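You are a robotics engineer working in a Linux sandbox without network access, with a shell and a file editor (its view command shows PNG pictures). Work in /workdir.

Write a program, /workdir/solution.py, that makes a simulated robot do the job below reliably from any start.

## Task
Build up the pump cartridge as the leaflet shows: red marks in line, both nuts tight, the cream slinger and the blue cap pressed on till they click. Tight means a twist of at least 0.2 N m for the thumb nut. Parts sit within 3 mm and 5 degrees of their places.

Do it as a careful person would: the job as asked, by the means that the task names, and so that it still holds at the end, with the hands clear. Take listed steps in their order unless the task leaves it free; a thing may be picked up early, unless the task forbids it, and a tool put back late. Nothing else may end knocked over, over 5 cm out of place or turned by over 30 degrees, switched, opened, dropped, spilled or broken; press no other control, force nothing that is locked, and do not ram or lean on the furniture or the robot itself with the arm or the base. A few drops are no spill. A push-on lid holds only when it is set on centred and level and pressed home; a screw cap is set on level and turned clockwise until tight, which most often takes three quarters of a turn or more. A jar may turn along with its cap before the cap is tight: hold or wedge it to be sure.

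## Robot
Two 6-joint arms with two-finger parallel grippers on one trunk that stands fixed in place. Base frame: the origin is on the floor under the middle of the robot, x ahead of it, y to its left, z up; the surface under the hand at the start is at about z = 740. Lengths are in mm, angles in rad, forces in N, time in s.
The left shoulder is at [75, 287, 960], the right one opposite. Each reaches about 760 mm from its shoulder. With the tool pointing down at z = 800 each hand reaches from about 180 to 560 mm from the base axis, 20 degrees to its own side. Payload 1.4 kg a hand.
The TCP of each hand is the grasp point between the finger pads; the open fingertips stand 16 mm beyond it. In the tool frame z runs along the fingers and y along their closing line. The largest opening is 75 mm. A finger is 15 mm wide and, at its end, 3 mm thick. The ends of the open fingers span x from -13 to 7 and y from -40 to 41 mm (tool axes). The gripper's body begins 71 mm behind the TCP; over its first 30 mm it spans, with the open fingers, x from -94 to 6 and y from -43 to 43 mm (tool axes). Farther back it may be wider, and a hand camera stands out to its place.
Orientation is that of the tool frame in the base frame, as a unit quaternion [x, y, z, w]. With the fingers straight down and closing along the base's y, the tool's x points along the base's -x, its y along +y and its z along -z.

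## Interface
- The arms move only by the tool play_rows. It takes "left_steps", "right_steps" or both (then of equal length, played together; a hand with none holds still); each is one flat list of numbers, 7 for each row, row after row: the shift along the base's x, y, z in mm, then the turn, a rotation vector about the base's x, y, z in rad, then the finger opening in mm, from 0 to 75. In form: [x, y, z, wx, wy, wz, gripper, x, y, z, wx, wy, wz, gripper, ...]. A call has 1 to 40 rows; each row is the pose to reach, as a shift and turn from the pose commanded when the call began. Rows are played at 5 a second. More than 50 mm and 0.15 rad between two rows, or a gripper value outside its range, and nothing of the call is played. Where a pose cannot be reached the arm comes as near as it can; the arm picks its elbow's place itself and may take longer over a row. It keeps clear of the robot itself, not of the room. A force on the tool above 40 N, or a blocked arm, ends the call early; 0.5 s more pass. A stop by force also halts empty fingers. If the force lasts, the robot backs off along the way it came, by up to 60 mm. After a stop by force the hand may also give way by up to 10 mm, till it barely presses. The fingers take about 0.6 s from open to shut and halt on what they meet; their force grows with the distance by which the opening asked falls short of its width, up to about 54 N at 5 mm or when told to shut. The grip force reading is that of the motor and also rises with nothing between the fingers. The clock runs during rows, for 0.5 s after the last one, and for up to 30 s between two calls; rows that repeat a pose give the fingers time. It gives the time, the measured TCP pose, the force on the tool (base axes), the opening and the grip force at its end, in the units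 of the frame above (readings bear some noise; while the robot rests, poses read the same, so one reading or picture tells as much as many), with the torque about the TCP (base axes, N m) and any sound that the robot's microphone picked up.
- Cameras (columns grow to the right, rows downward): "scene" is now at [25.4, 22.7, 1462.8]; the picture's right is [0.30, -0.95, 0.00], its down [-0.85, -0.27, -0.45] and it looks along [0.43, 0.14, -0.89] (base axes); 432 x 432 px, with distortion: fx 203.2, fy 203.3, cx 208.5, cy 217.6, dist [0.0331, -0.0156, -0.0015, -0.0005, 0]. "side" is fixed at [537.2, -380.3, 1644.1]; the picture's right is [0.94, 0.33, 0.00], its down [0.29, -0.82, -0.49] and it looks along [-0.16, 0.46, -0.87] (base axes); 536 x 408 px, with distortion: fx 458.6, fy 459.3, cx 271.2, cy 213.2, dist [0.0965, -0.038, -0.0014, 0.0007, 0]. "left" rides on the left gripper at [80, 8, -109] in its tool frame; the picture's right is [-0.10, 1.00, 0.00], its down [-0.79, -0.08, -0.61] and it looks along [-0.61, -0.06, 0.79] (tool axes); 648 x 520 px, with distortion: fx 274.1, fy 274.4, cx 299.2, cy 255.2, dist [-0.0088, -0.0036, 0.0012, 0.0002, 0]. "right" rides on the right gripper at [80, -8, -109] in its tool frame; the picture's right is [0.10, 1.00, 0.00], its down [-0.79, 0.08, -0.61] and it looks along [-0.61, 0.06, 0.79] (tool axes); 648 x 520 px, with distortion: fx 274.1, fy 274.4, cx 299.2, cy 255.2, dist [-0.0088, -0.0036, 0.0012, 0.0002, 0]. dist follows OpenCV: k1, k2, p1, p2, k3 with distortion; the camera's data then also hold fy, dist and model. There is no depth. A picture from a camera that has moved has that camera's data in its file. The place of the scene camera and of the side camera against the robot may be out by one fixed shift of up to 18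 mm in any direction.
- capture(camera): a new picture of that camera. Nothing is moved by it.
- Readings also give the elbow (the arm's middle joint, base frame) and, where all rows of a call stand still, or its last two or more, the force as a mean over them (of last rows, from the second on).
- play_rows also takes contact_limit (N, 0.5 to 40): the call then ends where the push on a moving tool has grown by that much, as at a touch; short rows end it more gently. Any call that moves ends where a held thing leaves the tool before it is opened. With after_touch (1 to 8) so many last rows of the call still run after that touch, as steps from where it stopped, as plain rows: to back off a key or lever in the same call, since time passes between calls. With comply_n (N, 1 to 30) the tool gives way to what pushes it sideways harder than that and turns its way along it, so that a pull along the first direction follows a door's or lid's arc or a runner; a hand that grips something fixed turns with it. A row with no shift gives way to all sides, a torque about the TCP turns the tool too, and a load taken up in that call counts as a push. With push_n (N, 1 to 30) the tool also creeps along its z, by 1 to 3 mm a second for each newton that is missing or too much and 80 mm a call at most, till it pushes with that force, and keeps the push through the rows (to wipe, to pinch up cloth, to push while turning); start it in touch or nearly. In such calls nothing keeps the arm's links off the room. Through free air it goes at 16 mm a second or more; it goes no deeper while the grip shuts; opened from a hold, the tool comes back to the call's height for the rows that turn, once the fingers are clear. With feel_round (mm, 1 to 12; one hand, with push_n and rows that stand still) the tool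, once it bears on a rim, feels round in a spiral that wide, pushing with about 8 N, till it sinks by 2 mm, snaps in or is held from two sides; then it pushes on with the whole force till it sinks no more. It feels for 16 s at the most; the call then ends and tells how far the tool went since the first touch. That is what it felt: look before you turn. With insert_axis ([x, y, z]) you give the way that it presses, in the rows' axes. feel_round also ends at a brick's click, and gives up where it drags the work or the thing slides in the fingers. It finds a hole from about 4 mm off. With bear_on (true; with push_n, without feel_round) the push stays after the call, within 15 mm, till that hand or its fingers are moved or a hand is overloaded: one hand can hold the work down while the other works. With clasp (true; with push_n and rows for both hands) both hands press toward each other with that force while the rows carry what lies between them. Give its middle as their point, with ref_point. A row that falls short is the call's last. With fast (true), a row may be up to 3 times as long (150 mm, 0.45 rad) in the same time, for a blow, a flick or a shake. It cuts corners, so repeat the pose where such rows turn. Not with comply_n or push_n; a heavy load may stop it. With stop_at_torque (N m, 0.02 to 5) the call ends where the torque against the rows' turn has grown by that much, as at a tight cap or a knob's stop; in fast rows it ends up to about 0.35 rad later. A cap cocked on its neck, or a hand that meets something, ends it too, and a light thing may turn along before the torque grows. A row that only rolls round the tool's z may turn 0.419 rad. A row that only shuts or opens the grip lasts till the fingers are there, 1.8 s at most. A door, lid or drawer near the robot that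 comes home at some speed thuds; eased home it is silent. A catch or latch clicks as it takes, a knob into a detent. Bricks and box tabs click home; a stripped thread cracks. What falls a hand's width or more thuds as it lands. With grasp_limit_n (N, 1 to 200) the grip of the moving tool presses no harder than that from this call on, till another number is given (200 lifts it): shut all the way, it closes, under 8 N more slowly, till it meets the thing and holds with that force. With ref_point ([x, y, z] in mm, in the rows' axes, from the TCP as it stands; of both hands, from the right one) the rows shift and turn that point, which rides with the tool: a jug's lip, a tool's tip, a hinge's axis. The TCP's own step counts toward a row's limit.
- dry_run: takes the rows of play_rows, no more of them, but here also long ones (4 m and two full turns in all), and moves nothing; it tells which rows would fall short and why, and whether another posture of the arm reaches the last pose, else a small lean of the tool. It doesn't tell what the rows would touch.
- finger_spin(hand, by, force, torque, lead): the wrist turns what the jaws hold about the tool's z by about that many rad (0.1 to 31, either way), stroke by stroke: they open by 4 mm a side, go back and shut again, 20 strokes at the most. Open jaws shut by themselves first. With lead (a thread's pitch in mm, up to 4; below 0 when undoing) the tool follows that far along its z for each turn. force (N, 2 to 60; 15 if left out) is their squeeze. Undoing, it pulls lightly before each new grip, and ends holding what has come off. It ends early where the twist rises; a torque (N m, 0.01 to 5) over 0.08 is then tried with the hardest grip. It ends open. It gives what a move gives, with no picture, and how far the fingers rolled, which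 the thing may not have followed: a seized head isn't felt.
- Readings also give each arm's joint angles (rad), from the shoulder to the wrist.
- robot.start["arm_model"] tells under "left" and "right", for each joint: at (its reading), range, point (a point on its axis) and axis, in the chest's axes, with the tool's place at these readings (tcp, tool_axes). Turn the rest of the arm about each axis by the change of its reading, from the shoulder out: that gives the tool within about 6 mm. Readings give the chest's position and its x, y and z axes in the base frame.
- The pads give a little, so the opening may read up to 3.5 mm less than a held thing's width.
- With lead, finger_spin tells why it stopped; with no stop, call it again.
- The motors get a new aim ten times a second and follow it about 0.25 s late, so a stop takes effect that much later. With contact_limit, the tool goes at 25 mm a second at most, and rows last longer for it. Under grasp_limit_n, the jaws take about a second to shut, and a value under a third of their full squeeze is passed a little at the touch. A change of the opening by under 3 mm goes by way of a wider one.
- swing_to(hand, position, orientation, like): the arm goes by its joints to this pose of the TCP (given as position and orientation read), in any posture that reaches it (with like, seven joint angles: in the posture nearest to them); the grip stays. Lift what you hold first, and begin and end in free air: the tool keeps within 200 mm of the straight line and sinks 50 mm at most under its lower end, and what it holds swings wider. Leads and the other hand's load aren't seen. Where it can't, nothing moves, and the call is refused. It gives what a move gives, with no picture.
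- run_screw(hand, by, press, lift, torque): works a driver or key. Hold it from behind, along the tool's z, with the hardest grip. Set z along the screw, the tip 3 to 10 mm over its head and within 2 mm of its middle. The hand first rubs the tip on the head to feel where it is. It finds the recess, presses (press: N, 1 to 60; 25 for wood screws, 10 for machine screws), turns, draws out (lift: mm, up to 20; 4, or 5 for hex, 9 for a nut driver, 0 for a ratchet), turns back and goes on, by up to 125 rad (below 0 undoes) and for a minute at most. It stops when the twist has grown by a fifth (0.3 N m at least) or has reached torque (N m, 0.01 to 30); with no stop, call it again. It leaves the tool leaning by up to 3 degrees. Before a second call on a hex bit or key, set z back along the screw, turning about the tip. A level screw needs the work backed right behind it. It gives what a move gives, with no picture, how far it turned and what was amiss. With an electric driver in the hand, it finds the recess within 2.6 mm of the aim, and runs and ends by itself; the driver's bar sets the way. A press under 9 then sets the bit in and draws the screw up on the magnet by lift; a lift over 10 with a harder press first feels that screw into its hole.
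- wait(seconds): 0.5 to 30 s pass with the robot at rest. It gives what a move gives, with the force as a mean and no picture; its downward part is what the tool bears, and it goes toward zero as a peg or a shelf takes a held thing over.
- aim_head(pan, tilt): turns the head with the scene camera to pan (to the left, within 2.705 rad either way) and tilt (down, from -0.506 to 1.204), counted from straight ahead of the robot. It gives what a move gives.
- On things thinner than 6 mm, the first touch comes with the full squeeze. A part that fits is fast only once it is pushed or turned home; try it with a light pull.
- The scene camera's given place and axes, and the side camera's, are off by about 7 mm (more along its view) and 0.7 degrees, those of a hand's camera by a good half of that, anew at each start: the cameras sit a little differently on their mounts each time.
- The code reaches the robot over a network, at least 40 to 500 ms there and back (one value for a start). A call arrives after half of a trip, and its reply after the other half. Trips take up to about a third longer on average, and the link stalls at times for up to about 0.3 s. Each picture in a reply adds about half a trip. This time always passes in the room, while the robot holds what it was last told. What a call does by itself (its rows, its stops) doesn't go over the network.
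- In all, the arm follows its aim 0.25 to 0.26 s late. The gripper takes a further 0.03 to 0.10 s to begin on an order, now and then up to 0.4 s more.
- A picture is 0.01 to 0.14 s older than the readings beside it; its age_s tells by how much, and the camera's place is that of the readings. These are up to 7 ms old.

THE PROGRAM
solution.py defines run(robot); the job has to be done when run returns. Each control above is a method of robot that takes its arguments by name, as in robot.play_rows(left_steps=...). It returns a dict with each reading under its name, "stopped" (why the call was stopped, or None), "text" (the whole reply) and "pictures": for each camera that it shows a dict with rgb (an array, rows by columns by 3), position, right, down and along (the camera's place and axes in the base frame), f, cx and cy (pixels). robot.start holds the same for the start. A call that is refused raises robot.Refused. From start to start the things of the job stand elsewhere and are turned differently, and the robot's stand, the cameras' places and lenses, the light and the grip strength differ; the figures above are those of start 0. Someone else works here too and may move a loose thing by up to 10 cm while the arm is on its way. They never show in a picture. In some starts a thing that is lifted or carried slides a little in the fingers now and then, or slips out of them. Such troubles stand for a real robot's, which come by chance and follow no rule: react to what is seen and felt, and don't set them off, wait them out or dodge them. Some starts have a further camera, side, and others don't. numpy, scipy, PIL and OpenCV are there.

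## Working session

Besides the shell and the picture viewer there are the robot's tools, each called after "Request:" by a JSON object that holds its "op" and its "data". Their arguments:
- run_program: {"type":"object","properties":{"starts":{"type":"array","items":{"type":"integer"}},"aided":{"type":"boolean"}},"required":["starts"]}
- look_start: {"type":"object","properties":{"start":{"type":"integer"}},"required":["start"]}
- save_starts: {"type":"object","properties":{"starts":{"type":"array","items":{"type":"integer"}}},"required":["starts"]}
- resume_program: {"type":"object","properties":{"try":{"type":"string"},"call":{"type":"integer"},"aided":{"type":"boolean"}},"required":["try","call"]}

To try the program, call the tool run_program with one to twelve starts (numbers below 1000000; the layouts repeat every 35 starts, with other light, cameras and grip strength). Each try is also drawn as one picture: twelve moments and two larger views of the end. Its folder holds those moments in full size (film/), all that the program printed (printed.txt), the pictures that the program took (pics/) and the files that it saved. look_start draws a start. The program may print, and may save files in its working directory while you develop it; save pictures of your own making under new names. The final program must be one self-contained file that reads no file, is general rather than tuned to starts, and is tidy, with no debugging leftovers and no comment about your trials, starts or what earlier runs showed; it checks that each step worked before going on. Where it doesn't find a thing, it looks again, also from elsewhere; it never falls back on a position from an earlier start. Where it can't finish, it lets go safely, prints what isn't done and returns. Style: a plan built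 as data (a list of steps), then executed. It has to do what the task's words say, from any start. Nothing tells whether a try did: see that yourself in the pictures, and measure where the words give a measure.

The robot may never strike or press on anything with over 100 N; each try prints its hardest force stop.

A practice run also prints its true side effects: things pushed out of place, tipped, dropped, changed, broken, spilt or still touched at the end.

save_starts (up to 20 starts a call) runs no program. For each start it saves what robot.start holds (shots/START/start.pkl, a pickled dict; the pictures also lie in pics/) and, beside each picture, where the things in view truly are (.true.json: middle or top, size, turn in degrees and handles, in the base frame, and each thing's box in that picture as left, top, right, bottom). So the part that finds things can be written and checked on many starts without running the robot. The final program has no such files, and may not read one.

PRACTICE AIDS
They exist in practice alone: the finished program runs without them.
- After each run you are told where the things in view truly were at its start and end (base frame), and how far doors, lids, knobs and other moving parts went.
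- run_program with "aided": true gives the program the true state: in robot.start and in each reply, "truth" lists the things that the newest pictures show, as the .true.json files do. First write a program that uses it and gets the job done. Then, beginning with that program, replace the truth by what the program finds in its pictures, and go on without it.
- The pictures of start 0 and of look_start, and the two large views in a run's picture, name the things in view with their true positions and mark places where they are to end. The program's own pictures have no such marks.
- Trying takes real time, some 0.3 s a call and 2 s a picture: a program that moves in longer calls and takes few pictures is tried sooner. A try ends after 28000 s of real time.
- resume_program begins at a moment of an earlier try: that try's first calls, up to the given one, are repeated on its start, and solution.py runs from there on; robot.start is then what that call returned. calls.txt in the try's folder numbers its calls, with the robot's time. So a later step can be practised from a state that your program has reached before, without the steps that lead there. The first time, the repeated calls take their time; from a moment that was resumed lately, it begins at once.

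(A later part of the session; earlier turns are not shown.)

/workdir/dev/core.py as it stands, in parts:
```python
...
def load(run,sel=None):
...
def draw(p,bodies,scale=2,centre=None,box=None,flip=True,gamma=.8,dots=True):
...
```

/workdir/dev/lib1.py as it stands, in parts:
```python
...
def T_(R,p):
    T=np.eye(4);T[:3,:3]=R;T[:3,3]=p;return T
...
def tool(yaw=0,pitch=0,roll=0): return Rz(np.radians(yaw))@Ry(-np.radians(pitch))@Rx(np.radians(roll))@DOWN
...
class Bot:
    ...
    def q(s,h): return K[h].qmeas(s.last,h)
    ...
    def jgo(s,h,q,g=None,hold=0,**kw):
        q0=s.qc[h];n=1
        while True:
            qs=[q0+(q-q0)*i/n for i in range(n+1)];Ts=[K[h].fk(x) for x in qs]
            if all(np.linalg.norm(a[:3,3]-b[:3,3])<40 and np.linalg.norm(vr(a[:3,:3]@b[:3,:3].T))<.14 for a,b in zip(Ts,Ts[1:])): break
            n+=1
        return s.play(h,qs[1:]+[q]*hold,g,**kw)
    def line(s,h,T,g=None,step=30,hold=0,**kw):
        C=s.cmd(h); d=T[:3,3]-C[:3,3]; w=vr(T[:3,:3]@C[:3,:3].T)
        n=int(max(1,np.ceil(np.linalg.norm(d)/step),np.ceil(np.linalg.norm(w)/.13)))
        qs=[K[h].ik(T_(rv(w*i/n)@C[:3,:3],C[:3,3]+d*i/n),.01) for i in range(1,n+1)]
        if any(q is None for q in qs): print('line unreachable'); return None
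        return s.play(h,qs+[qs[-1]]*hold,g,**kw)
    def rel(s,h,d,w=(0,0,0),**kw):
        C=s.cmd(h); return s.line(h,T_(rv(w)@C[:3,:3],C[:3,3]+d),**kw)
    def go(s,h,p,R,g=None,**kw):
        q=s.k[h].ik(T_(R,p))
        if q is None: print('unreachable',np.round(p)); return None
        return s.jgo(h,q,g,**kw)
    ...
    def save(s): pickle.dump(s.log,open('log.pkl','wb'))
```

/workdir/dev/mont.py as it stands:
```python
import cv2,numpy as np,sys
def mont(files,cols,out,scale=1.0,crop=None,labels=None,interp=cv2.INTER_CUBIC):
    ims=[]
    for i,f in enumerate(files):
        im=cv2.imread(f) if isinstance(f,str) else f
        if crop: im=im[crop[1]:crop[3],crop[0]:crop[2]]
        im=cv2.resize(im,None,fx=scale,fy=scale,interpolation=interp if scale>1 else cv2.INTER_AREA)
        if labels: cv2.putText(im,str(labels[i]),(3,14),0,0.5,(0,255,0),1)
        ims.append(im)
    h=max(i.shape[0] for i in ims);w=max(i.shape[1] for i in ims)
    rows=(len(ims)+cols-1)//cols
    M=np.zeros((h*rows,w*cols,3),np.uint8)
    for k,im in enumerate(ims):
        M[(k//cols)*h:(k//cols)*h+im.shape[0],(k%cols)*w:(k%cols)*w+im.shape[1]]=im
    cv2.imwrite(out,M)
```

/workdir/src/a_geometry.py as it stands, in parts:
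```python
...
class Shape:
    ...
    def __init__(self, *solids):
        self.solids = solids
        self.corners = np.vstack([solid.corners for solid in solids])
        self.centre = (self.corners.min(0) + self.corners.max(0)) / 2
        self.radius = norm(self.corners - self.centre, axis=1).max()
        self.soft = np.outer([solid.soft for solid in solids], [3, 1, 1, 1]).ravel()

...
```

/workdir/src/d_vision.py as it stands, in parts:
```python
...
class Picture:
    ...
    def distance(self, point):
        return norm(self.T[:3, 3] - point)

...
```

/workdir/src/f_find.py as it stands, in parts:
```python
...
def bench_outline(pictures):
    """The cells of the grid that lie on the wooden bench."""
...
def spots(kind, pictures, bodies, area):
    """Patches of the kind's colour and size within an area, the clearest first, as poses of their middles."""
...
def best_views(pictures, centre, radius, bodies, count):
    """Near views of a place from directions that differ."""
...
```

```bash
cd /workdir; cat src/f_find.py dev/core.py dev/t14.py
```

```text
# ---------------------------------------------------------------- finding things

CELL = 2.5
GRID = np.stack(np.meshgrid(np.arange(140, 960, CELL), np.arange(-640, 880, CELL), [TABLE], indexing="ij"), -1)[:, :, 0]
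UPSIDE_DOWN = turn(Y, np.pi)


def widened(mask, by):
    return cv2.dilate(mask.astype(np.uint8), cv2.getStructuringElement(cv2.MORPH_ELLIPSE, (2 * by + 1,) * 2))


@lru_cache(24)
def tint(picture):
    """Each pixel's colour against that of the wood, which takes out the light and the camera's cast."""
    light = np.log(cv2.GaussianBlur(picture.rgb.astype(np.float32), (0, 0), 0.7) + 8)
    hue = light[..., :2] - light[..., 1:]
    warm = hue[::4, ::4][(hue[::4, ::4].sum(2) > 0.36) & (light[::4, ::4, 1] > 4)]
    hue -= np.median(warm, 0) if len(warm) > 500 else (0.21, 0.35)
    wood = (norm(hue, axis=2) < 0.09).astype(np.float32) + 1e-4
    ground = cv2.blur(light[..., 1] * wood, (61, 61)) / cv2.blur(wood, (61, 61))
    return np.clip(np.dstack([hue, light[..., 1] - ground]) * 64, -127, 127).round().astype(np.int8)


def likeness(tints, colour):
    return np.exp(-0.5 * (((tints / np.float32(64) - np.float32(colour[0])) / np.float32(colour[1])) ** 2).sum(-1))


def from_above(pictures, height, value, bodies=(), unseen=0.0):
    """The mean of value(tints) over the pictures for each cell of the grid, at this height over the table."""
    total, weights = 0.02 * unseen, 0.02
    for picture in pictures:
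        coarse = GRID[::4, ::4] + (1.5 * CELL, 1.5 * CELL, height)
        spread = np.dstack([picture.pixels(coarse), (300 / norm(coarse - picture.T[:3, 3], axis=2)) ** 3])
        spread = cv2.resize(spread.astype(np.float32), GRID.shape[1::-1])
        clear = np.float32(1) - (widened(picture.cover(picture.grippers), 8) | widened(picture.cover(bodies), 3))
        seen = cv2.remap(np.dstack([value(tint(picture)) * clear, clear]), spread[..., :2], None, cv2.INTER_LINEAR)
        total, weights = total + seen[..., 0] * spread[..., 2], weights + seen[..., 1] * spread[..., 2]
    return total / weights


def bench_outline(pictures):
    """The cells of the grid that lie on the wooden bench."""
    wood = from_above(pictures, 0, lambda tints: likeness(tints, WOOD)) > 0.55
    _, labels, stats, _ = cv2.connectedComponentsWithStats(1 - widened(~wood, 4))
    largest = labels == 1 + stats[1:, cv2.CC_STAT_AREA].argmax()
    hull = cv2.convexHull(cv2.findNonZero(largest.astype(np.uint8)))
    return widened(cv2.fillConvexPoly(np.zeros(wood.shape, np.uint8), hull, 1), 4)


def pale_wood(tints):
    """Above zero on the trays' wood, below zero on the bench's."""
    return np.clip(tints @ np.float32([-0.4, 0.15, 0.05]), -1, 1) * likeness(tints, WOOD)


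def spots(kind, pictures, bodies, area):
    """Patches of the kind's colour and size within an area, the clearest first, as poses of their middles."""
    length, width = (26, 26) if kind in ROTORS else np.maximum(kind.size[:2], 11)
    band = 15 if length > 50 else 8
    half = int((np.hypot(length, width) / 2 + band) / CELL) + 2
    cells = np.dstack(np.mgrid[-half:half + 1, -half:half + 1]) * CELL
    yaws = np.arange(0, np.pi, 12 / length) if length > 50 else [0]
    best, where = np.zeros(GRID.shape[:2]), np.zeros(GRID.shape[:2] + (2,))
    for height in (13,) if length > 120 else (9, 22, 35):
        value = pale_wood if kind.colour is WOOD else lambda tints: likeness(tints, kind.colour)
        seen = from_above(pictures, height, value, bodies)
        for yaw in yaws:
            outside = (np.abs(cells @ turn(Z, yaw)[:2, :2]) - (length / 2, width / 2)).max(2)
            inner, outer = (outside < 0) & (outside > -30), (outside > 0) & (outside < band)
            score = cv2.filter2D(seen, -1, np.float32(inner / inner.sum() - outer / outer.sum())) * area
            where[score > best] = height, yaw
            best = np.maximum(best, score)
    while best.max() > 0.03:
        cell = np.unravel_index(best.argmax(), best.shape)
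        yield flat(*GRID[cell][:2], TABLE + where[cell][0], where[cell][1])
        best[norm(GRID - GRID[cell], axis=2) < min(width + 5, 55)] = 0


def attitudes(kind):
    """The ways a thing may lie: standing, leaning on an edge, or (small things) fallen over."""
    if kind.size[0] > 120:
        return turn(Z, angles(2))
    if kind in PLATES:
        tilts, spins = [(0, 1), (16, 8)], angles(2)
    else:
        tilts = [(0, 1), (30, 10), (60, 12), (90, 20)] + [(120, 16), (150, 8), (180, 1)] * (not kind.reversible)
        spins = [0] if kind.alike == ROUND else angles(12)[:6]
    return [turn(Z, way) @ turn(Y, tilt * DEG) @ turn(Z, spin - way * (tilt < 45))
            for tilt, count in tilts for way in angles(count) for spin in spins]


def best_views(pictures, centre, radius, bodies, count):
    """Near views of a place from directions that differ."""
    ring = centre + np.c_[circle(min(radius, 60)), np.zeros(len(circle(min(radius, 60))))][::4]
    worth = {}
    for picture in pictures:
        free = picture.shows(picture.pixels(ring), 8)
        for shape, T in picture.grippers:
            free &= ~shape.hides(apply(inv(T), ring), apply(inv(T), picture.T[:3, 3]), 2)
        if free.mean() > 0.5:
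            worth[picture] = free.mean() ** 2 / picture.distance(centre)
    views = []
    while worth and len(views) < count:
        views.append(View(max(worth, key=worth.get), centre, radius, bodies))
        way = unit(centre - views[-1].eye)
        worth = {p: w * min(0.4 + norm(unit(centre - p.T[:3, 3]) - way), 1) for p, w in worth.items()
                 if p is not views[-1].picture}
    return views


def gap_below(shape, T, bodies):
    """How far a shape floats above the table and the other bodies (below zero: sinks into them)."""
    points = apply(T, np.vstack([solid.all_edges[::2, :3] for solid in shape.solids]))
    return min(points[:, 2].min() - TABLE, *[other.distance(apply(inv(B), points), 20).min() for other, B in bodies], 20)


def redness(T, height, views):
    """How much red the views show where a plate at T has its mark, in square pixels."""
    mark = apply(T, [[x, -30, z] for x in (-3, 0, 3) for z in np.array([0.25, 0.5, 0.75]) * height])
    total = 0.0
    for view in views:
        facing = max(unit(mark[4] - view.eye) @ T[:3, 1], 0)
        red = sample(np.float32(tint(view.picture)[view.window][..., 0]), view.picture.pixels(mark)[None] - view.corner)
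        scale = view.picture.focal[0] / view.picture.distance(mark[4])
        total += (np.clip(red / 20, 0, 1).mean() - 0.4) * facing * 8 * height * scale ** 2
    return total


def recognise(guesses, prior, pictures, bodies, loose=True):
    """Which of the guesses (pairs of kind and pose) the pictures bear out best: its merit, kind and fit."""
    centre = np.mean([apply(T, kind.shape.centre) for kind, T in guesses], 0)
    radius, off = max(kind.shape.radius for kind, _ in guesses), 1.6 * np.sqrt(prior[0, 0])
    screens = [body for body in bodies if loose is False or body[0].radius < 150]
    views = best_views(pictures, centre, 1.1 * radius + off, screens, 4)
    if not views:
        return 0.0, None, None
    reach = [off * view.picture.focal[0] / view.picture.distance(centre) for view in views]
    known = [body for body in bodies if body[0] not in (PLATE_TRAY.shape, PARTS_TRAY.shape)]
    coloured = [likeness(tint(view.picture)[view.window], guesses[0][0].colour)
                * (1 - widened(view.picture.cover(known + view.picture.grippers, view.corner, view.size), 2))
                for view in views]

    def explained(shape, T):
        inside = sum((view.picture.cover([(shape, T)], view.corner, view.size) * colour).sum()
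                     for view, colour in zip(views, coloured))
        return inside / (sum(colour.sum() for colour in coloured) + 3)

    def rough(kind, T):
        shifts, agreed, seen = zip(*[view.slide(kind.shape, T, far) for view, far in zip(views[:2], reach)])
        moved = nudged(kind.shape, T, prior, views[:2], shifts)
        return sum(agreed) / (sum(seen) + 10) + 0.5 * explained(kind.shape, moved), T, moved

    results = []
    for kind in dict.fromkeys(kind for kind, _ in guesses):
        for _, T, moved in sorted((rough(*guess) for guess in guesses if guess[0] is kind), key=lambda r: -r[0])[:5]:
            fit = align(kind.shape, T, prior, views, 3 + radius / 25, 0.8, moved)
            merit = fit.matched / (fit.seen + 10) + 0.5 * (explained(kind.shape, fit.T) - 1) * (radius < 150)
            if loose:
                merit -= 0.03 * max(abs(gap_below(kind.shape, fit.T, bodies)) - 2.5, 0)
            if kind in PLATES:
                merit += 0.03 * np.tanh(redness(fit.T, kind.size[2], views) / 10)
            results.append((merit, kind, fit))
    return max(results, key=lambda result: result[0])


def identify(kinds, spot, pictures, bodies, off=6.0):
    """Which of some kinds of one colour lies at about this spot, and how."""
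    guesses = []
    for kind in kinds:
        for attitude in attitudes(kind):
            T = spot @ attitude @ pose(-kind.shape.centre)
            lowest = apply(T, kind.shape.corners)[:, 2].min() - TABLE
            guesses.append((kind, raised(T, -lowest if kind.size[0] > 120 else max(-lowest, -5))))
    lean = 0.5 if kinds[0].size[0] > 120 else 12
    about_middle = adjoint(pose(kinds[0].shape.centre))
    return recognise(guesses, about_middle @ scatter(off, (lean, lean, 12)) @ about_middle.T, pictures, bodies)
"""dev: loads the src modules into one namespace"""
import os;os.environ['OPENBLAS_NUM_THREADS']='1'
import glob,pickle,sys,time
for _f in sorted(glob.glob('/workdir/src/[a-y]_*.py')): exec(compile(open(_f).read(),_f,'exec'))
np.set_printoptions(suppress=True,linewidth=200,precision=2)
from mont import mont
def load(run,sel=None):
    import lib1
    L=pickle.load(open(f'/workdir/runs/{run}/log.pkl','rb'));out=[]
    for n,_,m in L:
        if n=='snap' and m['cam'] in lib1.K and (sel is None or sel(m)):
            p=Picture(dict(m,rgb=cv2.imread(f'/workdir/runs/{run}/'+m['file'])[...,::-1]));p.h=m['cam'];p.name=m['file'];p.truth=m['truth']
            p.state={h:(lib1.K[h].qmeas(m['state'],h),m['state'][h+'_opening']) for h in lib1.K};out.append(p)
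    np.set_printoptions(suppress=True,linewidth=200,precision=2)
    return out
def goto(w,p):
    for a in w.arms: a.moved(*p.state[a.name])
    a=getattr(w,p.h);w.place(p,a);return a
def draw(p,bodies,scale=2,centre=None,box=None,flip=True,gamma=.8,dots=True):
    c0=np.zeros(2,int);sz=p.size
    if centre is not None:
        sz=np.array([box,box]);c0=np.clip(p.pixels(np.array(centre,float))-box/2,0,p.size-box).astype(int)
    im=(255*(p.rgb[c0[1]:c0[1]+sz[1],c0[0]:c0[0]+sz[0],::-1]/255)**gamma).astype('uint8')
    im=cv2.resize(im,None,fx=scale,fy=scale,interpolation=cv2.INTER_CUBIC)
    for k,(s,T) in enumerate(bodies):
        v=View(p,apply(T,s.centre),s.radius,[b for j,b in enumerate(bodies) if j!=k]);o=v.outline(s,T)
        for u in (o[0]+v.corner-c0+.5)*scale-.5: cv2.circle(im,tuple(int(a) for a in np.round(u)),0 if scale<5 else 1,[(0,255,0),(255,255,0),(255,0,255)][k%3],-1)
    return im[::-1,::-1].copy() if flip else im
def ortho(P,z,xr,yr,s=1.,best=False):
    G=np.stack(np.meshgrid(np.arange(xr[1],xr[0],-s),np.arange(yr[1],yr[0],-s),[z],indexing='ij'),-1)[:,:,0];S=0;W=1e-20
    for p in P:
        u=p.pixels(G);m=cv2.dilate(p.cover(p.grippers),np.ones((15,15)))
        w=p.shows(u)*(sample(m,u)==0)*(300/norm(G-p.T[:3,3],axis=-1))**(6 if not best else 30);S=S+sample(p.rgb,u,cv2.INTER_CUBIC)*w[...,None];W=W+w
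    return (S/W[...,None]).astype('uint8')[...,::-1].copy()
from scipy.spatial import cKDTree
def shapefit(items,make,th,prior,iters=4,play=1.,sd=3.,reach=4,name=''):
    """items: list of [pictures,T,bodies]"""
    th=np.array(th,float);n=len(th);th0=th.copy()
    for it in range(iters):
        H=np.eye(n)/np.array(sd)**2;g=H@(th0-th);Q=[];R=[]
        for item in items:
            P,T=item[:2];mk=(lambda t:make(t,*item[3:]));m0=mk(th);ms=[mk(th+.05*e) for e in np.eye(n)]
            V=[View(p,apply(T,m0.centre),m0.radius+10,item[2]) for p in P]
            f=align(m0,T,prior,V,reach if it<2 else 2,play);item[1]=T=f.T;Q.append(f.quality);rows=[]
            if f.quality<.3: continue
            for k,v in enumerate(V):
                px,nn,ln,gr,mo=v.outline(m0,T)
                if len(px)<5: continue
                wd=(reach/2.5 if it<2 else .8);pl,st=v.steps(px,nn,reach);tr=st/(1+(pl/wd)**2)**2;b=np.arange(len(px)),tr.argmax(1);o=px+nn*pl[b][:,None]
                def res(m):
                    a=v.outline(m,T);d,i=cKDTree(np.c_[a[0],a[3]*100,a[1]*8]).query(np.c_[px,gr*100,nn*8]);return ((px-a[0][i])*unit(a[1][i]+nn)).sum(1)
                A=np.array([-res(m)/.05 for m in ms]).T;w=tr[b]*np.minimum(ln/3,1)*(np.abs(A).max(1)<5)/.16
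                S=np.zeros((len(px),2*len(V)));S[:,2*k:2*k+2]=nn;rows.append((A,np.c_[mo,S],w,pl[b]))
            A,Jm,w,r=map(np.concatenate,zip(*rows));K=np.diag(np.r_[np.zeros(6),np.full(2*len(V),play**-2)]);K[:6,:6]=np.linalg.inv(prior)
            Hp=np.linalg.inv(Jm.T@(Jm*w[:,None])+K);C=A.T@(Jm*w[:,None])
            H+=A.T@(A*w[:,None])-C@Hp@C.T;g+=A.T@(w*r)-C@Hp@(Jm.T@(w*r))
        th=th+np.linalg.solve(H,g)*1.2
    print(name,th.round(2),'sd',np.sqrt(np.diag(np.linalg.inv(H))).round(2),'q',np.mean(Q).round(2),np.min(Q).round(2),len(Q))
    return th
from core import *
from itertools import islice
def calibrate(w,P):
    n=len(w.first_doubt);w.P[:]=0;w.P[:n,:n]=w.first_doubt
    for t in w.things: t.reset(flat(*t.T[:2,3],TABLE,yaw_of(t.T)),scatter((10,10,.1),(.02,.02,2)))
    for p in sorted(P,key=lambda p:p.distance(w.things[0].centre)):
        a=goto(w,p);a.slacken(0)
        for t in w.things: w.sight(p,a,t,t.shape,.45 if t.kind is STAND else .3)
def survey(r):
    t0=time.time();P=load(f'011_start{r}');w=World()
    for p in P:
        a=goto(w,p)
        if p in P[1::4]: f=w.sight(p,a,a,Fingertips(a.opening))
    w.first_doubt=w.P.copy()
    area=np.ones(GRID.shape[:2])
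    def find(kinds,pics=P,n=4,off=6):
        kinds=list(kinds);known=[t.body for t in w.things if t.kind.colour is not WOOD];found=[]
        for spot in islice(spots(kinds[0],pics,known,area),len(kinds)+2):
            m,k,f=identify(list(dict.fromkeys(kinds)),spot,pics,w.bodies(),off)
            if k is None: continue
            print(f'{k.name[:9]}:{m:.2f}/{f.quality:.2f}/{tilt_of(f.T)/DEG:.0f}',end=' ')
            if m>.25:
                kinds.remove(k);w.add(k,f.T,scatter(2,2))
                if not kinds: break
        if kinds: print('MISSING',[k.name for k in kinds],end=' ')
    s=next(spots(STAND,P,[],widened(1-bench_outline(P),0)==0))
    find([STAND],[best_views(P,s[:3,3],100,[],1)[0].picture],off=15)
    if not w.things: return w,P
    calibrate(w,P)
    for k in (LEAFLET,PARTS_TRAY,PLATE_TRAY): find([k],off=15)
    calibrate(w,P);area=bench_outline(P);print(f'[{time.time()-t0:.0f}s]',end=' ')
    for k,ns in NESTS.items():
        for n in ns:
            m,_,f=recognise([(k,w.all(PARTS_TRAY)[0].T@n)],scatter((1.5,1.5,.5),2),P,w.bodies(),False);print(f'{k.name[:4]}:{m:.2f}/{f.quality:.2f}',end=' ');w.add(k,f.T,scatter(2,2))
    for ks in (PLATES,ROTORS,[NUT,NUT,BUSH],[SLINGER],[CAP],[VALVE],[SHORT_VANE]*2): find(ks)
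    print(f'[{time.time()-t0:.0f}s]');return w,P
if __name__=='__main__':
  out=[]
  for r in map(int,sys.argv[2:]):
    w,P=survey(r);pickle.dump((w,P),open(f'sv{r}.pkl','wb'));o=[]
    for t in w.things:
        if t.kind.size[0]<120 and t.kind not in NESTS:
            p=best_views(P,t.centre,t.shape.radius,[],1)[0].picture;b=int(2.6*t.shape.radius*274/p.distance(t.centre))+8;o.append(cv2.resize(draw(p,[t.body],max(1,round(140/b)),t.centre,b),(140,140),interpolation=cv2.INTER_AREA))
    out+=o+[o[0]*0]*(14-len(o))
  mont(out,14,f'/workdir/v/{sys.argv[1]}.png')
```

```bash
cd /workdir; cat dev/lib1.py; cat solution.py; cat dev/mont.py; ls runs | head -80; ls shots | head -50
```

```text
"""Exploration helpers (development only)."""
import numpy as np, pickle, cv2, time
from scipy.spatial.transform import Rotation as Rot
from scipy.optimize import least_squares
np.set_printoptions(suppress=True,linewidth=200,precision=4)
J=[0,1,3,4,5,6]
def rv(v): return cv2.Rodrigues(np.asarray(v,float))[0]
def vr(R): return Rot.from_matrix(R).as_rotvec()
def T_(R,p):
    T=np.eye(4);T[:3,:3]=R;T[:3,3]=p;return T
def Rz(a): return rv([0,0,a])
def Ry(a): return rv([0,a,0])
def Rx(a): return rv([a,0,0])
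DOWN=np.diag([-1.,1,-1])
def tool(yaw=0,pitch=0,roll=0): return Rz(np.radians(yaw))@Ry(-np.radians(pitch))@Rx(np.radians(roll))@DOWN
RNG=np.array([[-2.58309, 3.01942], [-1.53589, 2.05949], [0.03491, 3.05433], [-1.53589, 1.53589], [0.03491, 3.10669], [-2.05949, 2.05949]])
class Kin:
    def __init__(k,h):
        s=k.s=1 if h=='left' else -1
        k.pt=np.array([[60,s*300,919.1],[80,s*300,960],[80,s*300,1224],[20,s*300,1469],[20,s*300,1543],[20,s*300,1543.]])
        k.ax=np.array([[0,0,-s],[0,1,0],[0,1,0],[0,1,0],[-s,0,0],[0,1,0.]])
        k.T0=T_(np.array([[1,0,0],[0,0,s],[0,-s,0.]]).T,[64,s*133.7,1543])
    def fk(s,q,jac=False,frames=False):
        T=np.eye(4);A=[];P=[];F=[]
        for i in range(6):
            A.append(T[:3,:3]@s.ax[i]);P.append(T[:3,:3]@s.pt[i]+T[:3,3])
            R=rv(s.ax[i]*q[i]); T=T@T_(R,s.pt[i]-R@s.pt[i]);F.append(T)
        T=T@s.T0;A=np.array(A);P=np.array(P)
        if frames: return T,A,P,F
        if jac: return T,np.vstack([np.cross(A,T[:3,3]-P).T,A.T])
        return T
    def ik(k,T,margin=.04):
        s=k.s;x,z=T[:3,0],T[:3,2]
        W=T[:3,3]-166.3*z-44*x-[60,s*300,960]
        az=np.arctan2(W[1],W[0]);r=np.array([np.cos(az),np.sin(az),0]);n=np.array([-r[1],r[0],0])
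        q4=np.arccos(np.clip(-s*z@n,-1,1));phi=np.arctan2(z@r,z[2])%(2*np.pi)
        u=W@r-20-74*np.sin(phi);v=W[2]-74*np.cos(phi);L=np.hypot(60,245)
        c=(u*u+v*v-264**2-L*L)/(2*264*L)
        if c>.995: return None
        e=np.arccos(c);q1=np.arctan2(u,v)-np.arctan2(L*np.sin(e),264+L*c);q2=e+np.arctan2(60,245)
        x0=r*np.cos(phi)-np.array([0,0,1])*np.sin(phi)
        q5=np.arctan2(np.cross(x0,x)@(-s*z),x0@x)
        q=np.array([-s*az,q1,q2,phi-q1-q2,q4,q5])
        return q if np.all(q>RNG[:,0]+margin) and np.all(q<RNG[:,1]-margin) else None
    def qmeas(k,r,h):
        q=np.array(r[h+'_joint angles'])[J];F,Jm=k.fk(q,True)
        R=Rot.from_quat(r[h+'_orientation']).as_matrix()
        w=np.r_[[1/.08]*3,[1/.0008]*3]
        e=np.r_[r[h+'_position']-F[:3,3],vr(R@F[:3,:3].T)]
        return q+np.linalg.lstsq(np.vstack([Jm*w[:,None],np.eye(6)/.0005]),np.r_[e*w,np.zeros(6)],rcond=None)[0]
K={h:Kin(h) for h in('left','right')}
CAM={'left':np.array([80,8,-109.]),'right':np.array([80,-8,-109.])}
def extra(r): return [l for l in r['text'].split('\n') if not l.startswith(('left_','right_','time','chest','head'))and 'allow' not in l]
class Bot:
    def __init__(s,robot):
        s.r=robot; s.last=robot.start; s.k=K
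        s.qc={h:s.q(h) for h in K}; s.g={h:75 for h in s.k}; s.log=[('start',None,{k:v for k,v in robot.start.items() if k!='pictures'})]; s.n=0
    def cmd(s,h): return K[h].fk(s.qc[h])
    def pose(s,h): return K[h].fk(s.q(h))
    def q(s,h): return K[h].qmeas(s.last,h)
    def call(s,name,**kw):
        r=getattr(s.r,name)(**kw)
        if 'left_position' in r: s.last=r
        s.log.append((name,kw,{k:v for k,v in r.items() if k!='pictures'}))
        if extra(r) or r['stopped']: print(len(s.log),name,r['stopped'],extra(r))
        return r
    def play(s,h,qs,gs=None,**kw):
        for i in range(0,len(qs),40):
            C=s.cmd(h); rows=[]
            for j,q in enumerate(qs[i:i+40]):
                if gs is not None: s.g[h]=gs[i+j] if np.ndim(gs) else gs
                T=K[h].fk(q);rows+=list(T[:3,3]-C[:3,3])+list(vr(T[:3,:3]@C[:3,:3].T))+[s.g[h]]
            r=s.call('play_rows',**{h+'_steps':[float(v) for v in rows]},**kw); s.qc[h]=np.array(q)
            s.log[-1][2].update(qc=np.array(q),hand=h,qm=s.q(h))
            if r['stopped'] or 'out of reach' in r['text']:
                s.qc[h]=s.q(h); break
        return r
    def jgo(s,h,q,g=None,hold=0,**kw):
        q0=s.qc[h];n=1
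        while True:
            qs=[q0+(q-q0)*i/n for i in range(n+1)];Ts=[K[h].fk(x) for x in qs]
            if all(np.linalg.norm(a[:3,3]-b[:3,3])<40 and np.linalg.norm(vr(a[:3,:3]@b[:3,:3].T))<.14 for a,b in zip(Ts,Ts[1:])): break
            n+=1
        return s.play(h,qs[1:]+[q]*hold,g,**kw)
    def line(s,h,T,g=None,step=30,hold=0,**kw):
        C=s.cmd(h); d=T[:3,3]-C[:3,3]; w=vr(T[:3,:3]@C[:3,:3].T)
        n=int(max(1,np.ceil(np.linalg.norm(d)/step),np.ceil(np.linalg.norm(w)/.13)))
        qs=[K[h].ik(T_(rv(w*i/n)@C[:3,:3],C[:3,3]+d*i/n),.01) for i in range(1,n+1)]
        if any(q is None for q in qs): print('line unreachable'); return None
        return s.play(h,qs+[qs[-1]]*hold,g,**kw)
    def rel(s,h,d,w=(0,0,0),**kw):
        C=s.cmd(h); return s.line(h,T_(rv(w)@C[:3,:3],C[:3,3]+d),**kw)
    def go(s,h,p,R,g=None,**kw):
        q=s.k[h].ik(T_(R,p))
        if q is None: print('unreachable',np.round(p)); return None
        return s.jgo(h,q,g,**kw)
    def snap(s,cam,tag=''):
        r=s.r.capture(camera=cam); p=dict(r['pictures'][cam]); s.n+=1
        name=f'c{s.n:03d}_{cam}_{tag}.png'; cv2.imwrite(name,p['rgb'][...,::-1])
        m={k:v for k,v in p.items() if k!='rgb'}; m.update(file=name,cam=cam,tag=tag,truth=r.get('truth'),state={k:v for k,v in s.last.items() if k not in('pictures','text','truth','arm_model')})
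        s.log.append(('snap',None,m)); s.truth=r.get('truth'); return p
    def view(s,h,target,dist,yaw=0,pitch=0,tag='',off=10,roll=0,g=None):
        R=tool(yaw,pitch,roll); a=np.radians(37.6-off)
        v=np.array([-np.sin(a),-np.sign(CAM[h][1])*.1*np.sin(a),np.cos(a)])
        p=np.array(target)-R@(CAM[h]+v*dist)
        if s.go(h,p,R,g,hold=1) is not None: return s.snap(h,tag)
    def save(s): pickle.dump(s.log,open('log.pkl','wb'))
import sys; sys.path.insert(0,'/workdir/dev')
from lib1 import *
V=[(230,60,1020,-25,-5),(330,20,1010,-15,15),(400,150,1010,-10,15),(420,330,1010,0,15),(390,480,1010,10,15),(230,500,1030,10,-5),(220,290,1030,0,-10),(260,200,1000,-60,5)]
def run(robot):
    b=Bot(robot)
    try:
        b.go('right',[260,-520,1020],tool(-45))
        for h in K:
            s=K[h].s
            for x,y,z,yaw,pitch in V:
                if s<0 and y>400: y=380;yaw=-40
                R=tool(s*yaw,pitch)
                if b.go(h,np.array([x,s*y,z])-R@CAM[h],R,2,hold=1): b.snap(h,'s')
            b.go(h,[260,s*520,1020],tool(s*45))
        b.snap('scene','s')
    finally: b.save()
if __name__=='__main__':
    for h in K:
        s=K[h].s
        for x,y,z,yaw,pitch in V:
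            if s<0 and y>400: y=380;yaw=-40
            R=tool(s*yaw,pitch);p=np.array([x,s*y,z])-R@CAM[h];print(p.round(),K[h].ik(T_(R,p)))
import cv2,numpy as np,sys
def mont(files,cols,out,scale=1.0,crop=None,labels=None,interp=cv2.INTER_CUBIC):
    ims=[]
    for i,f in enumerate(files):
        im=cv2.imread(f) if isinstance(f,str) else f
        if crop: im=im[crop[1]:crop[3],crop[0]:crop[2]]
        im=cv2.resize(im,None,fx=scale,fy=scale,interpolation=interp if scale>1 else cv2.INTER_AREA)
        if labels: cv2.putText(im,str(labels[i]),(3,14),0,0.5,(0,255,0),1)
        ims.append(im)
    h=max(i.shape[0] for i in ims);w=max(i.shape[1] for i in ims)
    rows=(len(ims)+cols-1)//cols
    M=np.zeros((h*rows,w*cols,3),np.uint8)
    for k,im in enumerate(ims):
        M[(k//cols)*h:(k//cols)*h+im.shape[0],(k%cols)*w:(k%cols)*w+im.shape[1]]=im
    cv2.imwrite(out,M)
003_start0
004_start0
005_start0
005_start1
006_start1
007_start0
007_start26
008_start2
008_start70
009_start0
009_start26
010_start26
011_start105
011_start106
011_start107
011_start108
011_start109
011_start110
011_start111
011_start112
011_start113
011_start114
011_start115
011_start116
0
1
10
11
12
13
14
15
16
17
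18
19
2
20
21
22
23
24
25
26
27
28
29
3
30
31
32
33
34
35
36
4
5
6
7
70
8
9
```

View /workdir/start0/pics/000_scene.png

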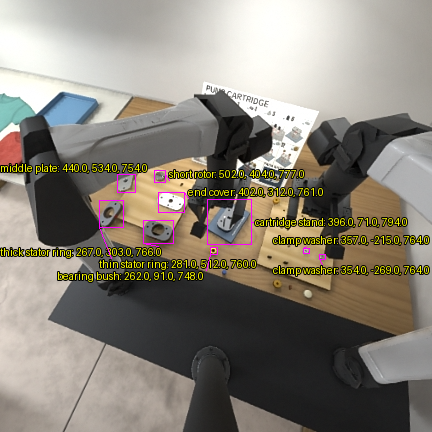

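View /workdir/start0/pics/000_side.png

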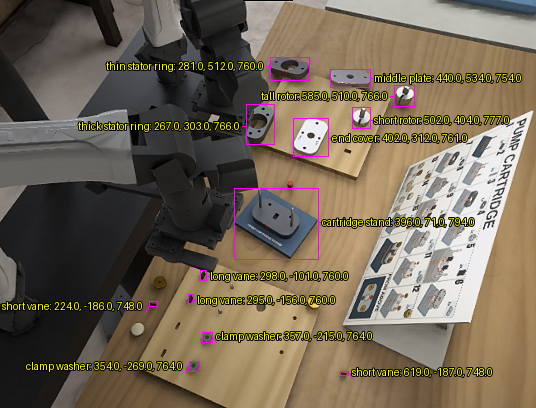

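```bash
cd /workdir; sed -i 's/self.soft = np.outer(\[solid.soft for solid in solids\], \[3, 1, 1, 1\]).ravel()/self.soft = np.outer([solid.soft for solid in solids], [3.0, 1, 1, 1]).ravel()/' src/a_geometry.py; ls shots/0 shots/0/pics; python - <<'E'
import json,glob
for s in range(35):
    d={}
    for f in glob.glob(f'/workdir/shots/{s}/pics/*.true.json'):
        j=json.load(open(f))
        if s==0 and 'side' in f: print(json.dumps(j)[:1500])
        for t in (j['things'] if isinstance(j,dict) else j):
            d[(t['name'],tuple(round(x) for x in t.get('middle',t.get('top'))))]=t
    st=[ (k[1],v.get('turn_deg',v.get('turn'))) for k,v in d.items() if 'stand' in k[0]]
    print(s,st,len(d))
E
```

```text
shots/0:
pics
start.pkl

shots/0/pics:
000_left.json
000_left.png
000_left.true.json
000_right.json
000_right.png
000_right.true.json
000_scene.json
000_scene.png
000_scene.true.json
000_side.json
000_side.png
000_side.true.json
{"time_s": 0.0, "things": [{"name": "cartridge stand", "centre": [396.0, 71.0, 794.0], "size": [150.0, 110.0, 108.0], "yaw": -15.0, "tilt": 0, "foot_top_z": [740.0, 847.0], "box": [234, 188, 318, 259]}, {"name": "thick stator ring", "centre": [267.0, 303.0, 766.0], "size": [104.0, 60.0, 22.0], "yaw": -92.0, "tilt": 0, "foot_top_z": [755.0, 777.0], "box": [246, 104, 274, 144]}, {"name": "middle plate", "centre": [440.0, 534.0, 754.0], "size": [104.0, 60.0, 10.0], "yaw": 21.0, "tilt": 13, "foot_top_z": [738.0, 770.0], "box": [330, 69, 370, 87]}, {"name": "thin stator ring", "centre": [281.0, 512.0, 760.0], "size": [104.0, 60.0, 16.0], "yaw": -12.0, "tilt": 14, "foot_top_z": [738.0, 782.0], "box": [270, 57, 309, 80]}, {"name": "end cover", "centre": [402.0, 312.0, 761.0], "size": [104.0, 60.0, 12.0], "yaw": -94.0, "tilt": 0, "foot_top_z": [755.0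, 767.0], "box": [293, 118, 328, 156]}, {"name": "tall rotor", "centre": [585.0, 510.0, 766.0], "size": [41.0, 42.0, 52.0], "yaw": 71.0, "tilt": 0, "foot_top_z": [740.0, 792.0], "box": [394, 85, 414, 106]}, {"name": "short rotor", "centre": [502.0, 404.0, 777.0], "size": [41.0, 42.0, 44.0], "yaw": 86.0, "tilt": 0, "foot_top_z": [755.0, 799.0], "box": [352, 107, 370, 128]}, {"name": "long vane", "centre": [298.0, -101.0, 760.0], "size": [13.0, 4.0, 21.0], "yaw": -93.0, "tilt": 0, "foot_top_z": [749.0, 770.0], "box": [200, 270, 206, 280]}, {"name": "short vane", "centre": [619.0, -187.0, 748.0], "size": [13.0, 4.0, 15.0], "yaw": 14.0, "tiltTraceback (most recent call last):
  File "<stdin>", line 8, in <module>
TypeError: 'NoneType' object is not iterable
```

```bash
cd /workdir/dev; time python t14.py a 113 115
```

```text
stand:0.51/0.74/2 leaflet:0.48/0.49/0 parts tra:0.70/0.70/0 plate tra:0.54/0.55/0 [9s] long:0.35/0.50 long:0.37/0.49 dowe:0.35/0.59 dowe:0.35/0.50 wash:0.50/0.52 wash:0.50/0.53 middle pl:0.63/0.73/1 end cover:0.65/0.71/0 thick sta:-0.22/0.09/18 thick sta:0.73/0.73/0 thin stat:0.46/0.68/10 tall roto:0.53/0.55/0 short rot:0.28/0.52/29 bearing b:0.26/0.40/2 thumb nut:0.12/0.29/90 thumb nut:0.20/0.35/94 thumb nut:-0.22/0.13/97 thumb nut:-0.25/0.11/121 MISSING ['thumb nut', 'thumb nut'] slinger:0.59/0.65/1 blue cap:0.69/0.71/1 red valve:0.43/0.44/1 short van:0.19/0.35/98 short van:0.24/0.38/87 short van:-0.05/0.19/3 short van:-0.14/0.14/32 MISSING ['short vane', 'short vane'] [34s]
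stand:0.44/0.61/2 leaflet:0.52/0.52/1 parts tra:0.48/0.49/0 plate tra:0.44/0.44/0 [9s] long:0.31/0.45 long:0.38/0.49 dowe:0.40/0.49 dowe:0.23/0.50 wash:0.50/0.52 wash:0.46/0.48 end cover:0.59/0.74/0 middle pl:0.76/0.78/0 thin stat:0.70/0.75/0 thick sta:0.31/0.65/13 tall roto:0.17/0.28/122 tall roto:0.57/0.58/1 short rot:0.02/0.15/95 short rot:-0.32/0.36/150 MISSING ['short rotor'] thumb nut:0.40/0.55/3 thumb nut:0.31/0.49/92 bearing b:0.45/0.62/1 slinger:0.72/0.76/1 blue cap:0.69/0.71/1 red valve:0.49/0.51/2 short van:0.14/0.31/67 short van:0.48/0.57/1 short van:-0.57/0.20/60 short van:-0.41/0.17/16 MISSING ['short vane'] [42s]
real	1m16.359s
user	1m15.926s
sys	0m0.924s
```

View /workdir/v/a.png

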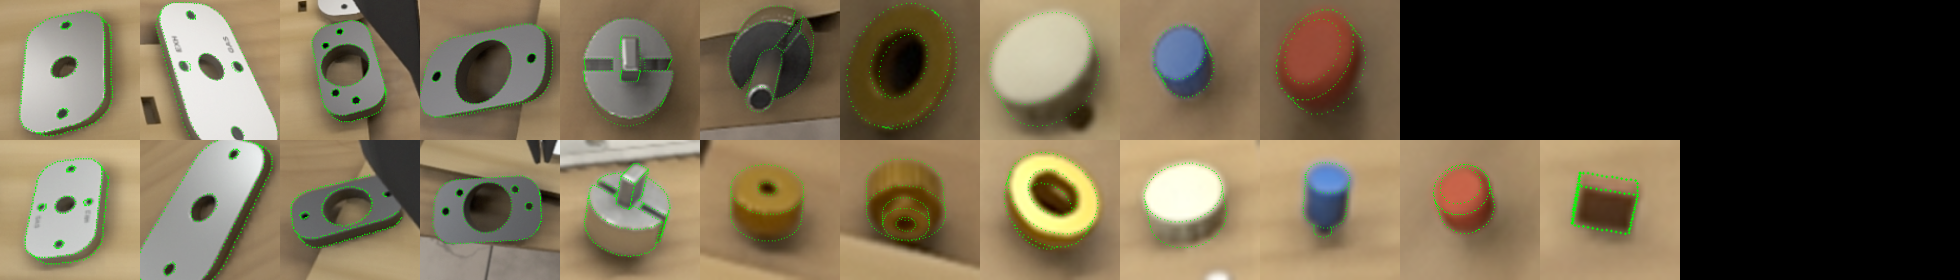

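```bash
cd /workdir; python - <<'E'
import json,glob
for s in range(35):
    d={}
    for f in glob.glob(f'/workdir/shots/{s}/pics/*.true.json'):
        j=json.load(open(f))
        for t in j['things']:
            d[(t['name'],tuple(round(x) for x in t['centre']))]=t
    st=[ (k[1][:2],v['yaw']) for k,v in d.items() if 'stand' in k[0]]
    print(s,st,' '.join(f"{k[0].split()[-1][:3]}{k[1][0]},{k[1][1]}"+(f"t{v['tilt']}" if v['tilt'] else '') for k,v in d.items() if not any(w in k[0] for w in('stand','washer','long vane','dowel'))))
E
```

```text
0 [((396, 71), -15.0)] rin267,303 pla440,534t13 rin281,512t14 cov402,312 rot585,510 rot502,404 van619,-187 van224,-186 bus262,91
1 [((566, 100), -79.0)] rin415,207 pla506,481 rin557,375 cov617,547t15 rot545,248 rot663,397 van598,-9 van449,93 bus311,-194
2 [((438, 153), 136.0)] rin596,451 pla409,546 rin297,455 cov392,411 rot501,286 rot385,290 van289,63 van369,-265 bus275,-283
3 [((561, 158), -72.0)] rin328,357t14 pla637,591t18 rin410,207 cov342,523 rot686,453 rot371,606 van685,-11 van338,74 bus347,113
4 [((603, 111), 69.0)] rin416,378 pla726,581t12 rin564,603t16 cov426,508 rot686,378t34 rot555,478 van478,195 van444,-339 bus675,245
5 [((524, 233), 179.0)] rin364,132 pla514,560 rin379,549 cov499,394 rot621,98 rot598,586 van440,-294 van320,-106 bus445,43
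6 [((496, 224), -7.0)] rin392,455 pla399,560 rin338,314 cov593,399t19 rot472,678t33 rot582,537 van542,95 van538,-283 bus489,-312
7 [((631, 74), 80.0)] rin403,140 pla691,437t10 rin356,554t17 cov418,298 rot635,209 rot595,428 van453,-379 van504,-358 bus595,-356
8 [((478, 135), -112.0)] rin362,346 pla352,513 rin252,616t10 cov483,358 rot273,158 rot204,354t29 van354,-342 van255,-258 bus207,-152
9 [((524, 35), 15.0)] rin275,302 pla326,552t12 rin296,444 cov571,491t17 rot671,376 rot468,460 van428,145 van237,12 bus625,-174
10 [((526, 184), -84.0)] rin305,540t13 pla379,256 rin434,614 cov423,469 rot643,223 rot668,534t119 van559,41 van580,-295 bus502,38
11 [((558, 165), 171.0)] rin370,303 pla394,613 rin347,464 cov510,535 rot566,296 rot612,502 van434,107 van608,77 bus644,61
12 [((498, 97), -16.0)] rin351,348 pla406,529 rin279,570t12 cov589,439t13 rot580,556t32 rot491,423 van401,-10 van290,115 bus264,-275
13 [((419, 189), -179.0)] rin565,560 pla393,517 rin263,591t17 cov340,399 rot292,228 rot549,375 van665,-174 van489,96 bus263,-6
14 [((616, 75), 178.0)] rin405,385 pla541,402 rin627,497 cov390,212 rot533,206 rot519,312 van349,-174 van716,-90 bus483,112
15 [((611, 284), 8.0)] rin411,299 pla672,474t24 rin424,623 cov475,176 rot566,763 rot473,388t29 van566,191 van356,84 bus452,-191
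16 [((520, 303), 80.0)] rin388,350 pla392,633 rin625,676t10 cov357,506 rot609,169 rot257,650 van427,240 van617,-135 bus633,-98
17 [((471, 264), 8.0)] rin298,222 pla407,652 rin257,586t16 cov529,471 rot283,484t32 rot580,612t32 van412,137 van267,-203 bus261,-79
18 [((594, 178), -133.0)] rin404,578t18 pla397,456 rin615,620t10 cov390,255 rot506,665 rot646,443 van396,86 van429,116 bus524,-342
19 [((566, 117), 52.0)] rin394,255t13 pla524,515 rin526,378 cov396,97 rot673,542t32 rot430,352 van410,-325 van303,-126 bus313,-238
20 [((404, 194), 84.0)] rin302,403 pla623,568 rin265,648t18 cov492,638 rot540,342 rot412,611 van449,-270 van479,-275 bus336,312
21 [((517, 111), -1.0)] rin293,309 pla511,557t14 rin325,461 cov540,304 rot578,403t33 rot416,237 van251,-320 van256,-137 bus387,-378
22 [((392, 139), 105.0)] rin416,515 pla670,542t17 rin587,271 cov496,342 rot302,417 rot550,483 van608,-29 van319,-101 bus520,71
23 [((424, 97), -147.0)] rin621,380 pla639,630t11 rin482,516 cov591,208 rot467,262 rot713,606 van520,-310 van442,-283 bus682,89
24 [((369, 189), -3.0)] rin536,184 pla435,522 rin324,528 cov625,503t9 rot594,330t32 rot256,320 van263,-131 van615,-245 bus307,55
25 [((274, 170), -6.0)] rin256,300 pla445,618t10 rin290,570 cov490,174 rot425,85 rot487,424 van517,104 van539,-152 bus389,166
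26 [((341, 77), 7.0)] rin239,262t17 pla492,545 rin259,560t16 cov484,421 rot529,195 rot259,452 van455,24 van206,-96 bus460,163
27 [((515, 203), 107.0)] rin421,558 pla436,702t12 rin628,650t19 cov467,378t18 rot332,320 rot636,561t27 van507,88 van621,142 bus308,110
28 [((360, 192), -80.0)] rin267,331 pla413,686 rin279,665t14 cov415,464 rot501,340 rot522,554 van366,-268 van531,-255 bus229,201
29 [((447, 36), -177.0)] rin387,184 pla523,559t16 rin375,573t10 cov465,337 rot667,147 rot679,429 van322,64 van292,-92 bus301,182
30 [((491, 149), -93.0)] rin335,151 pla434,375 rin279,469t15 cov344,300 rot524,573 rot615,421 van669,-343 van267,-49 bus566,-13
31 [((606, 229), -9.0)] rin483,385 pla659,637 rin490,543 cov384,238 rot695,348t32 rot350,363 van455,144 van548,96 bus652,-319
32 [((427, 248), 104.0)] rin310,450 pla397,624 rin275,573t23 cov522,508 rot553,321 rot572,614t37 van253,233 van336,89t90 bus644,-137
33 [((408, 150), -145.0)] rin350,463 pla487,590 rin334,577t12 cov549,341 rot549,191 rot658,488 van369,-362 bus534,9 val449,-25
34 [((524, 68), 125.0)] rin343,443 pla344,570 rin629,449 cov354,202 rot592,207 rot479,311 van252,-338 van647,-334 bus260,-251
```

```bash
cd /workdir/dev; cat > t15.py <<'E'
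from core import *
import __main__
out=[]
for r,pts in ((113,[(354,-342,748),(255,-258,748),(207,-152,748)]),(115,[(668,534,760),(559,41,748),(580,-295,748)])):
    w,P=pickle.load(open(f'sv{r}.pkl','rb'))
    area=bench_outline(P)
    from itertools import islice
    pts=pts+[s[:3,3] for s in islice(spots(NUT,P,[t.body for t in w.things if t.kind is BUSH],area),2)]
    for c in pts:
        c=np.array(c,float)
        for v in best_views(P,c,20,[],3):
            p=v.picture;b=int((80 if c[1]>500 else 46)*274/p.distance(c))+4
            out.append(cv2.resize(draw(p,[],1,c,b),(240,240),interpolation=cv2.INTER_CUBIC))
mont(out,6,'/workdir/v/a.png')
E
python t15.py
```

```text
(no output)
```

View /workdir/v/a.png

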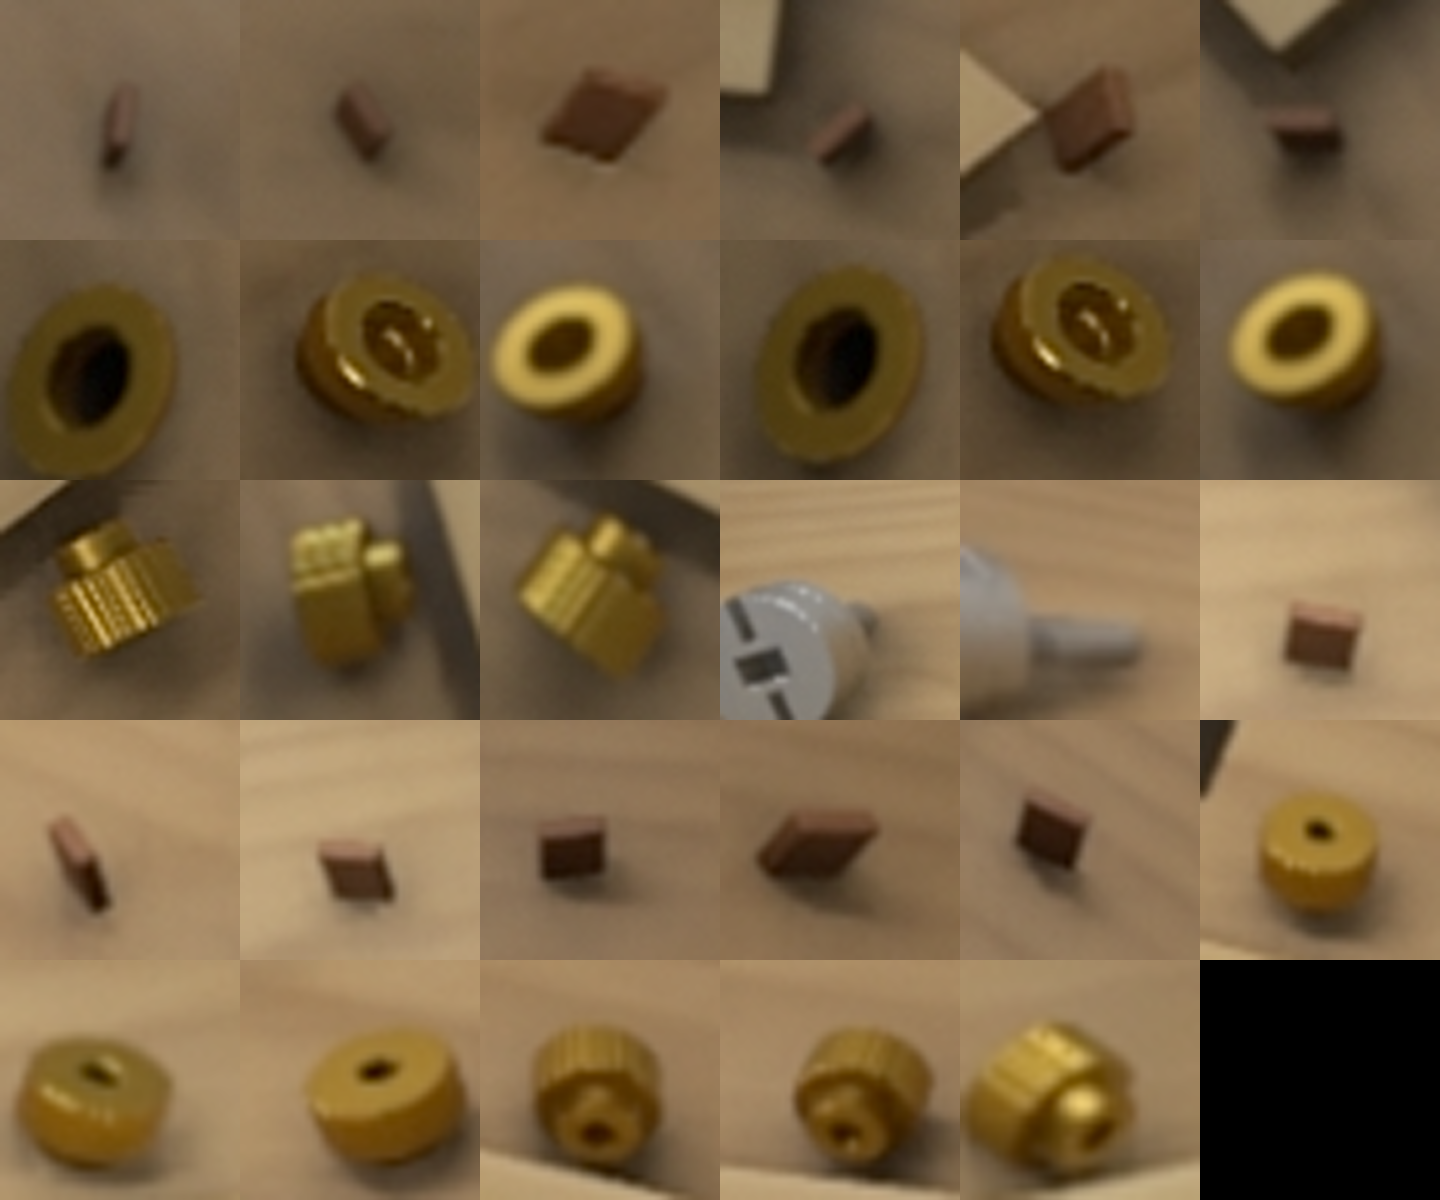

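```bash
cd /workdir; cp solution.py dev/survey_sol.py; cat > solution.py <<'E'
import sys; sys.path.insert(0,'/workdir/dev')
from lib1 import *
def run(robot):
    b=Bot(robot);h='left'
    try:
        b.go('right',[280,-380,1000],tool(-20))
        R=tool(7,20)
        b.go(h,[347,77,900],R,75,hold=1)
        b.line(h,T_(R,[347,77,775]),75,hold=2,step=15)
        b.rel(h,[0,0,0],g=0,hold=5)
        print(b.last['left_opening'],b.last['left_position'])
        b.rel(h,[0,0,18],hold=2)
        b.rel(h,[-110,0,0],(0,0,-.8),hold=2,step=8)
        print(b.last['left_opening'],b.last['left_position'],b.last['left_force'])
        b.jgo(h,b.q(h),hold=2)
        b.rel(h,[0,0,0],g=75,hold=5)
        b.rel(h,[0,0,150],hold=1)
        b.go(h,[280,380,1000],tool(20))
    finally: b.save()
E
```

```text
(no output)
```

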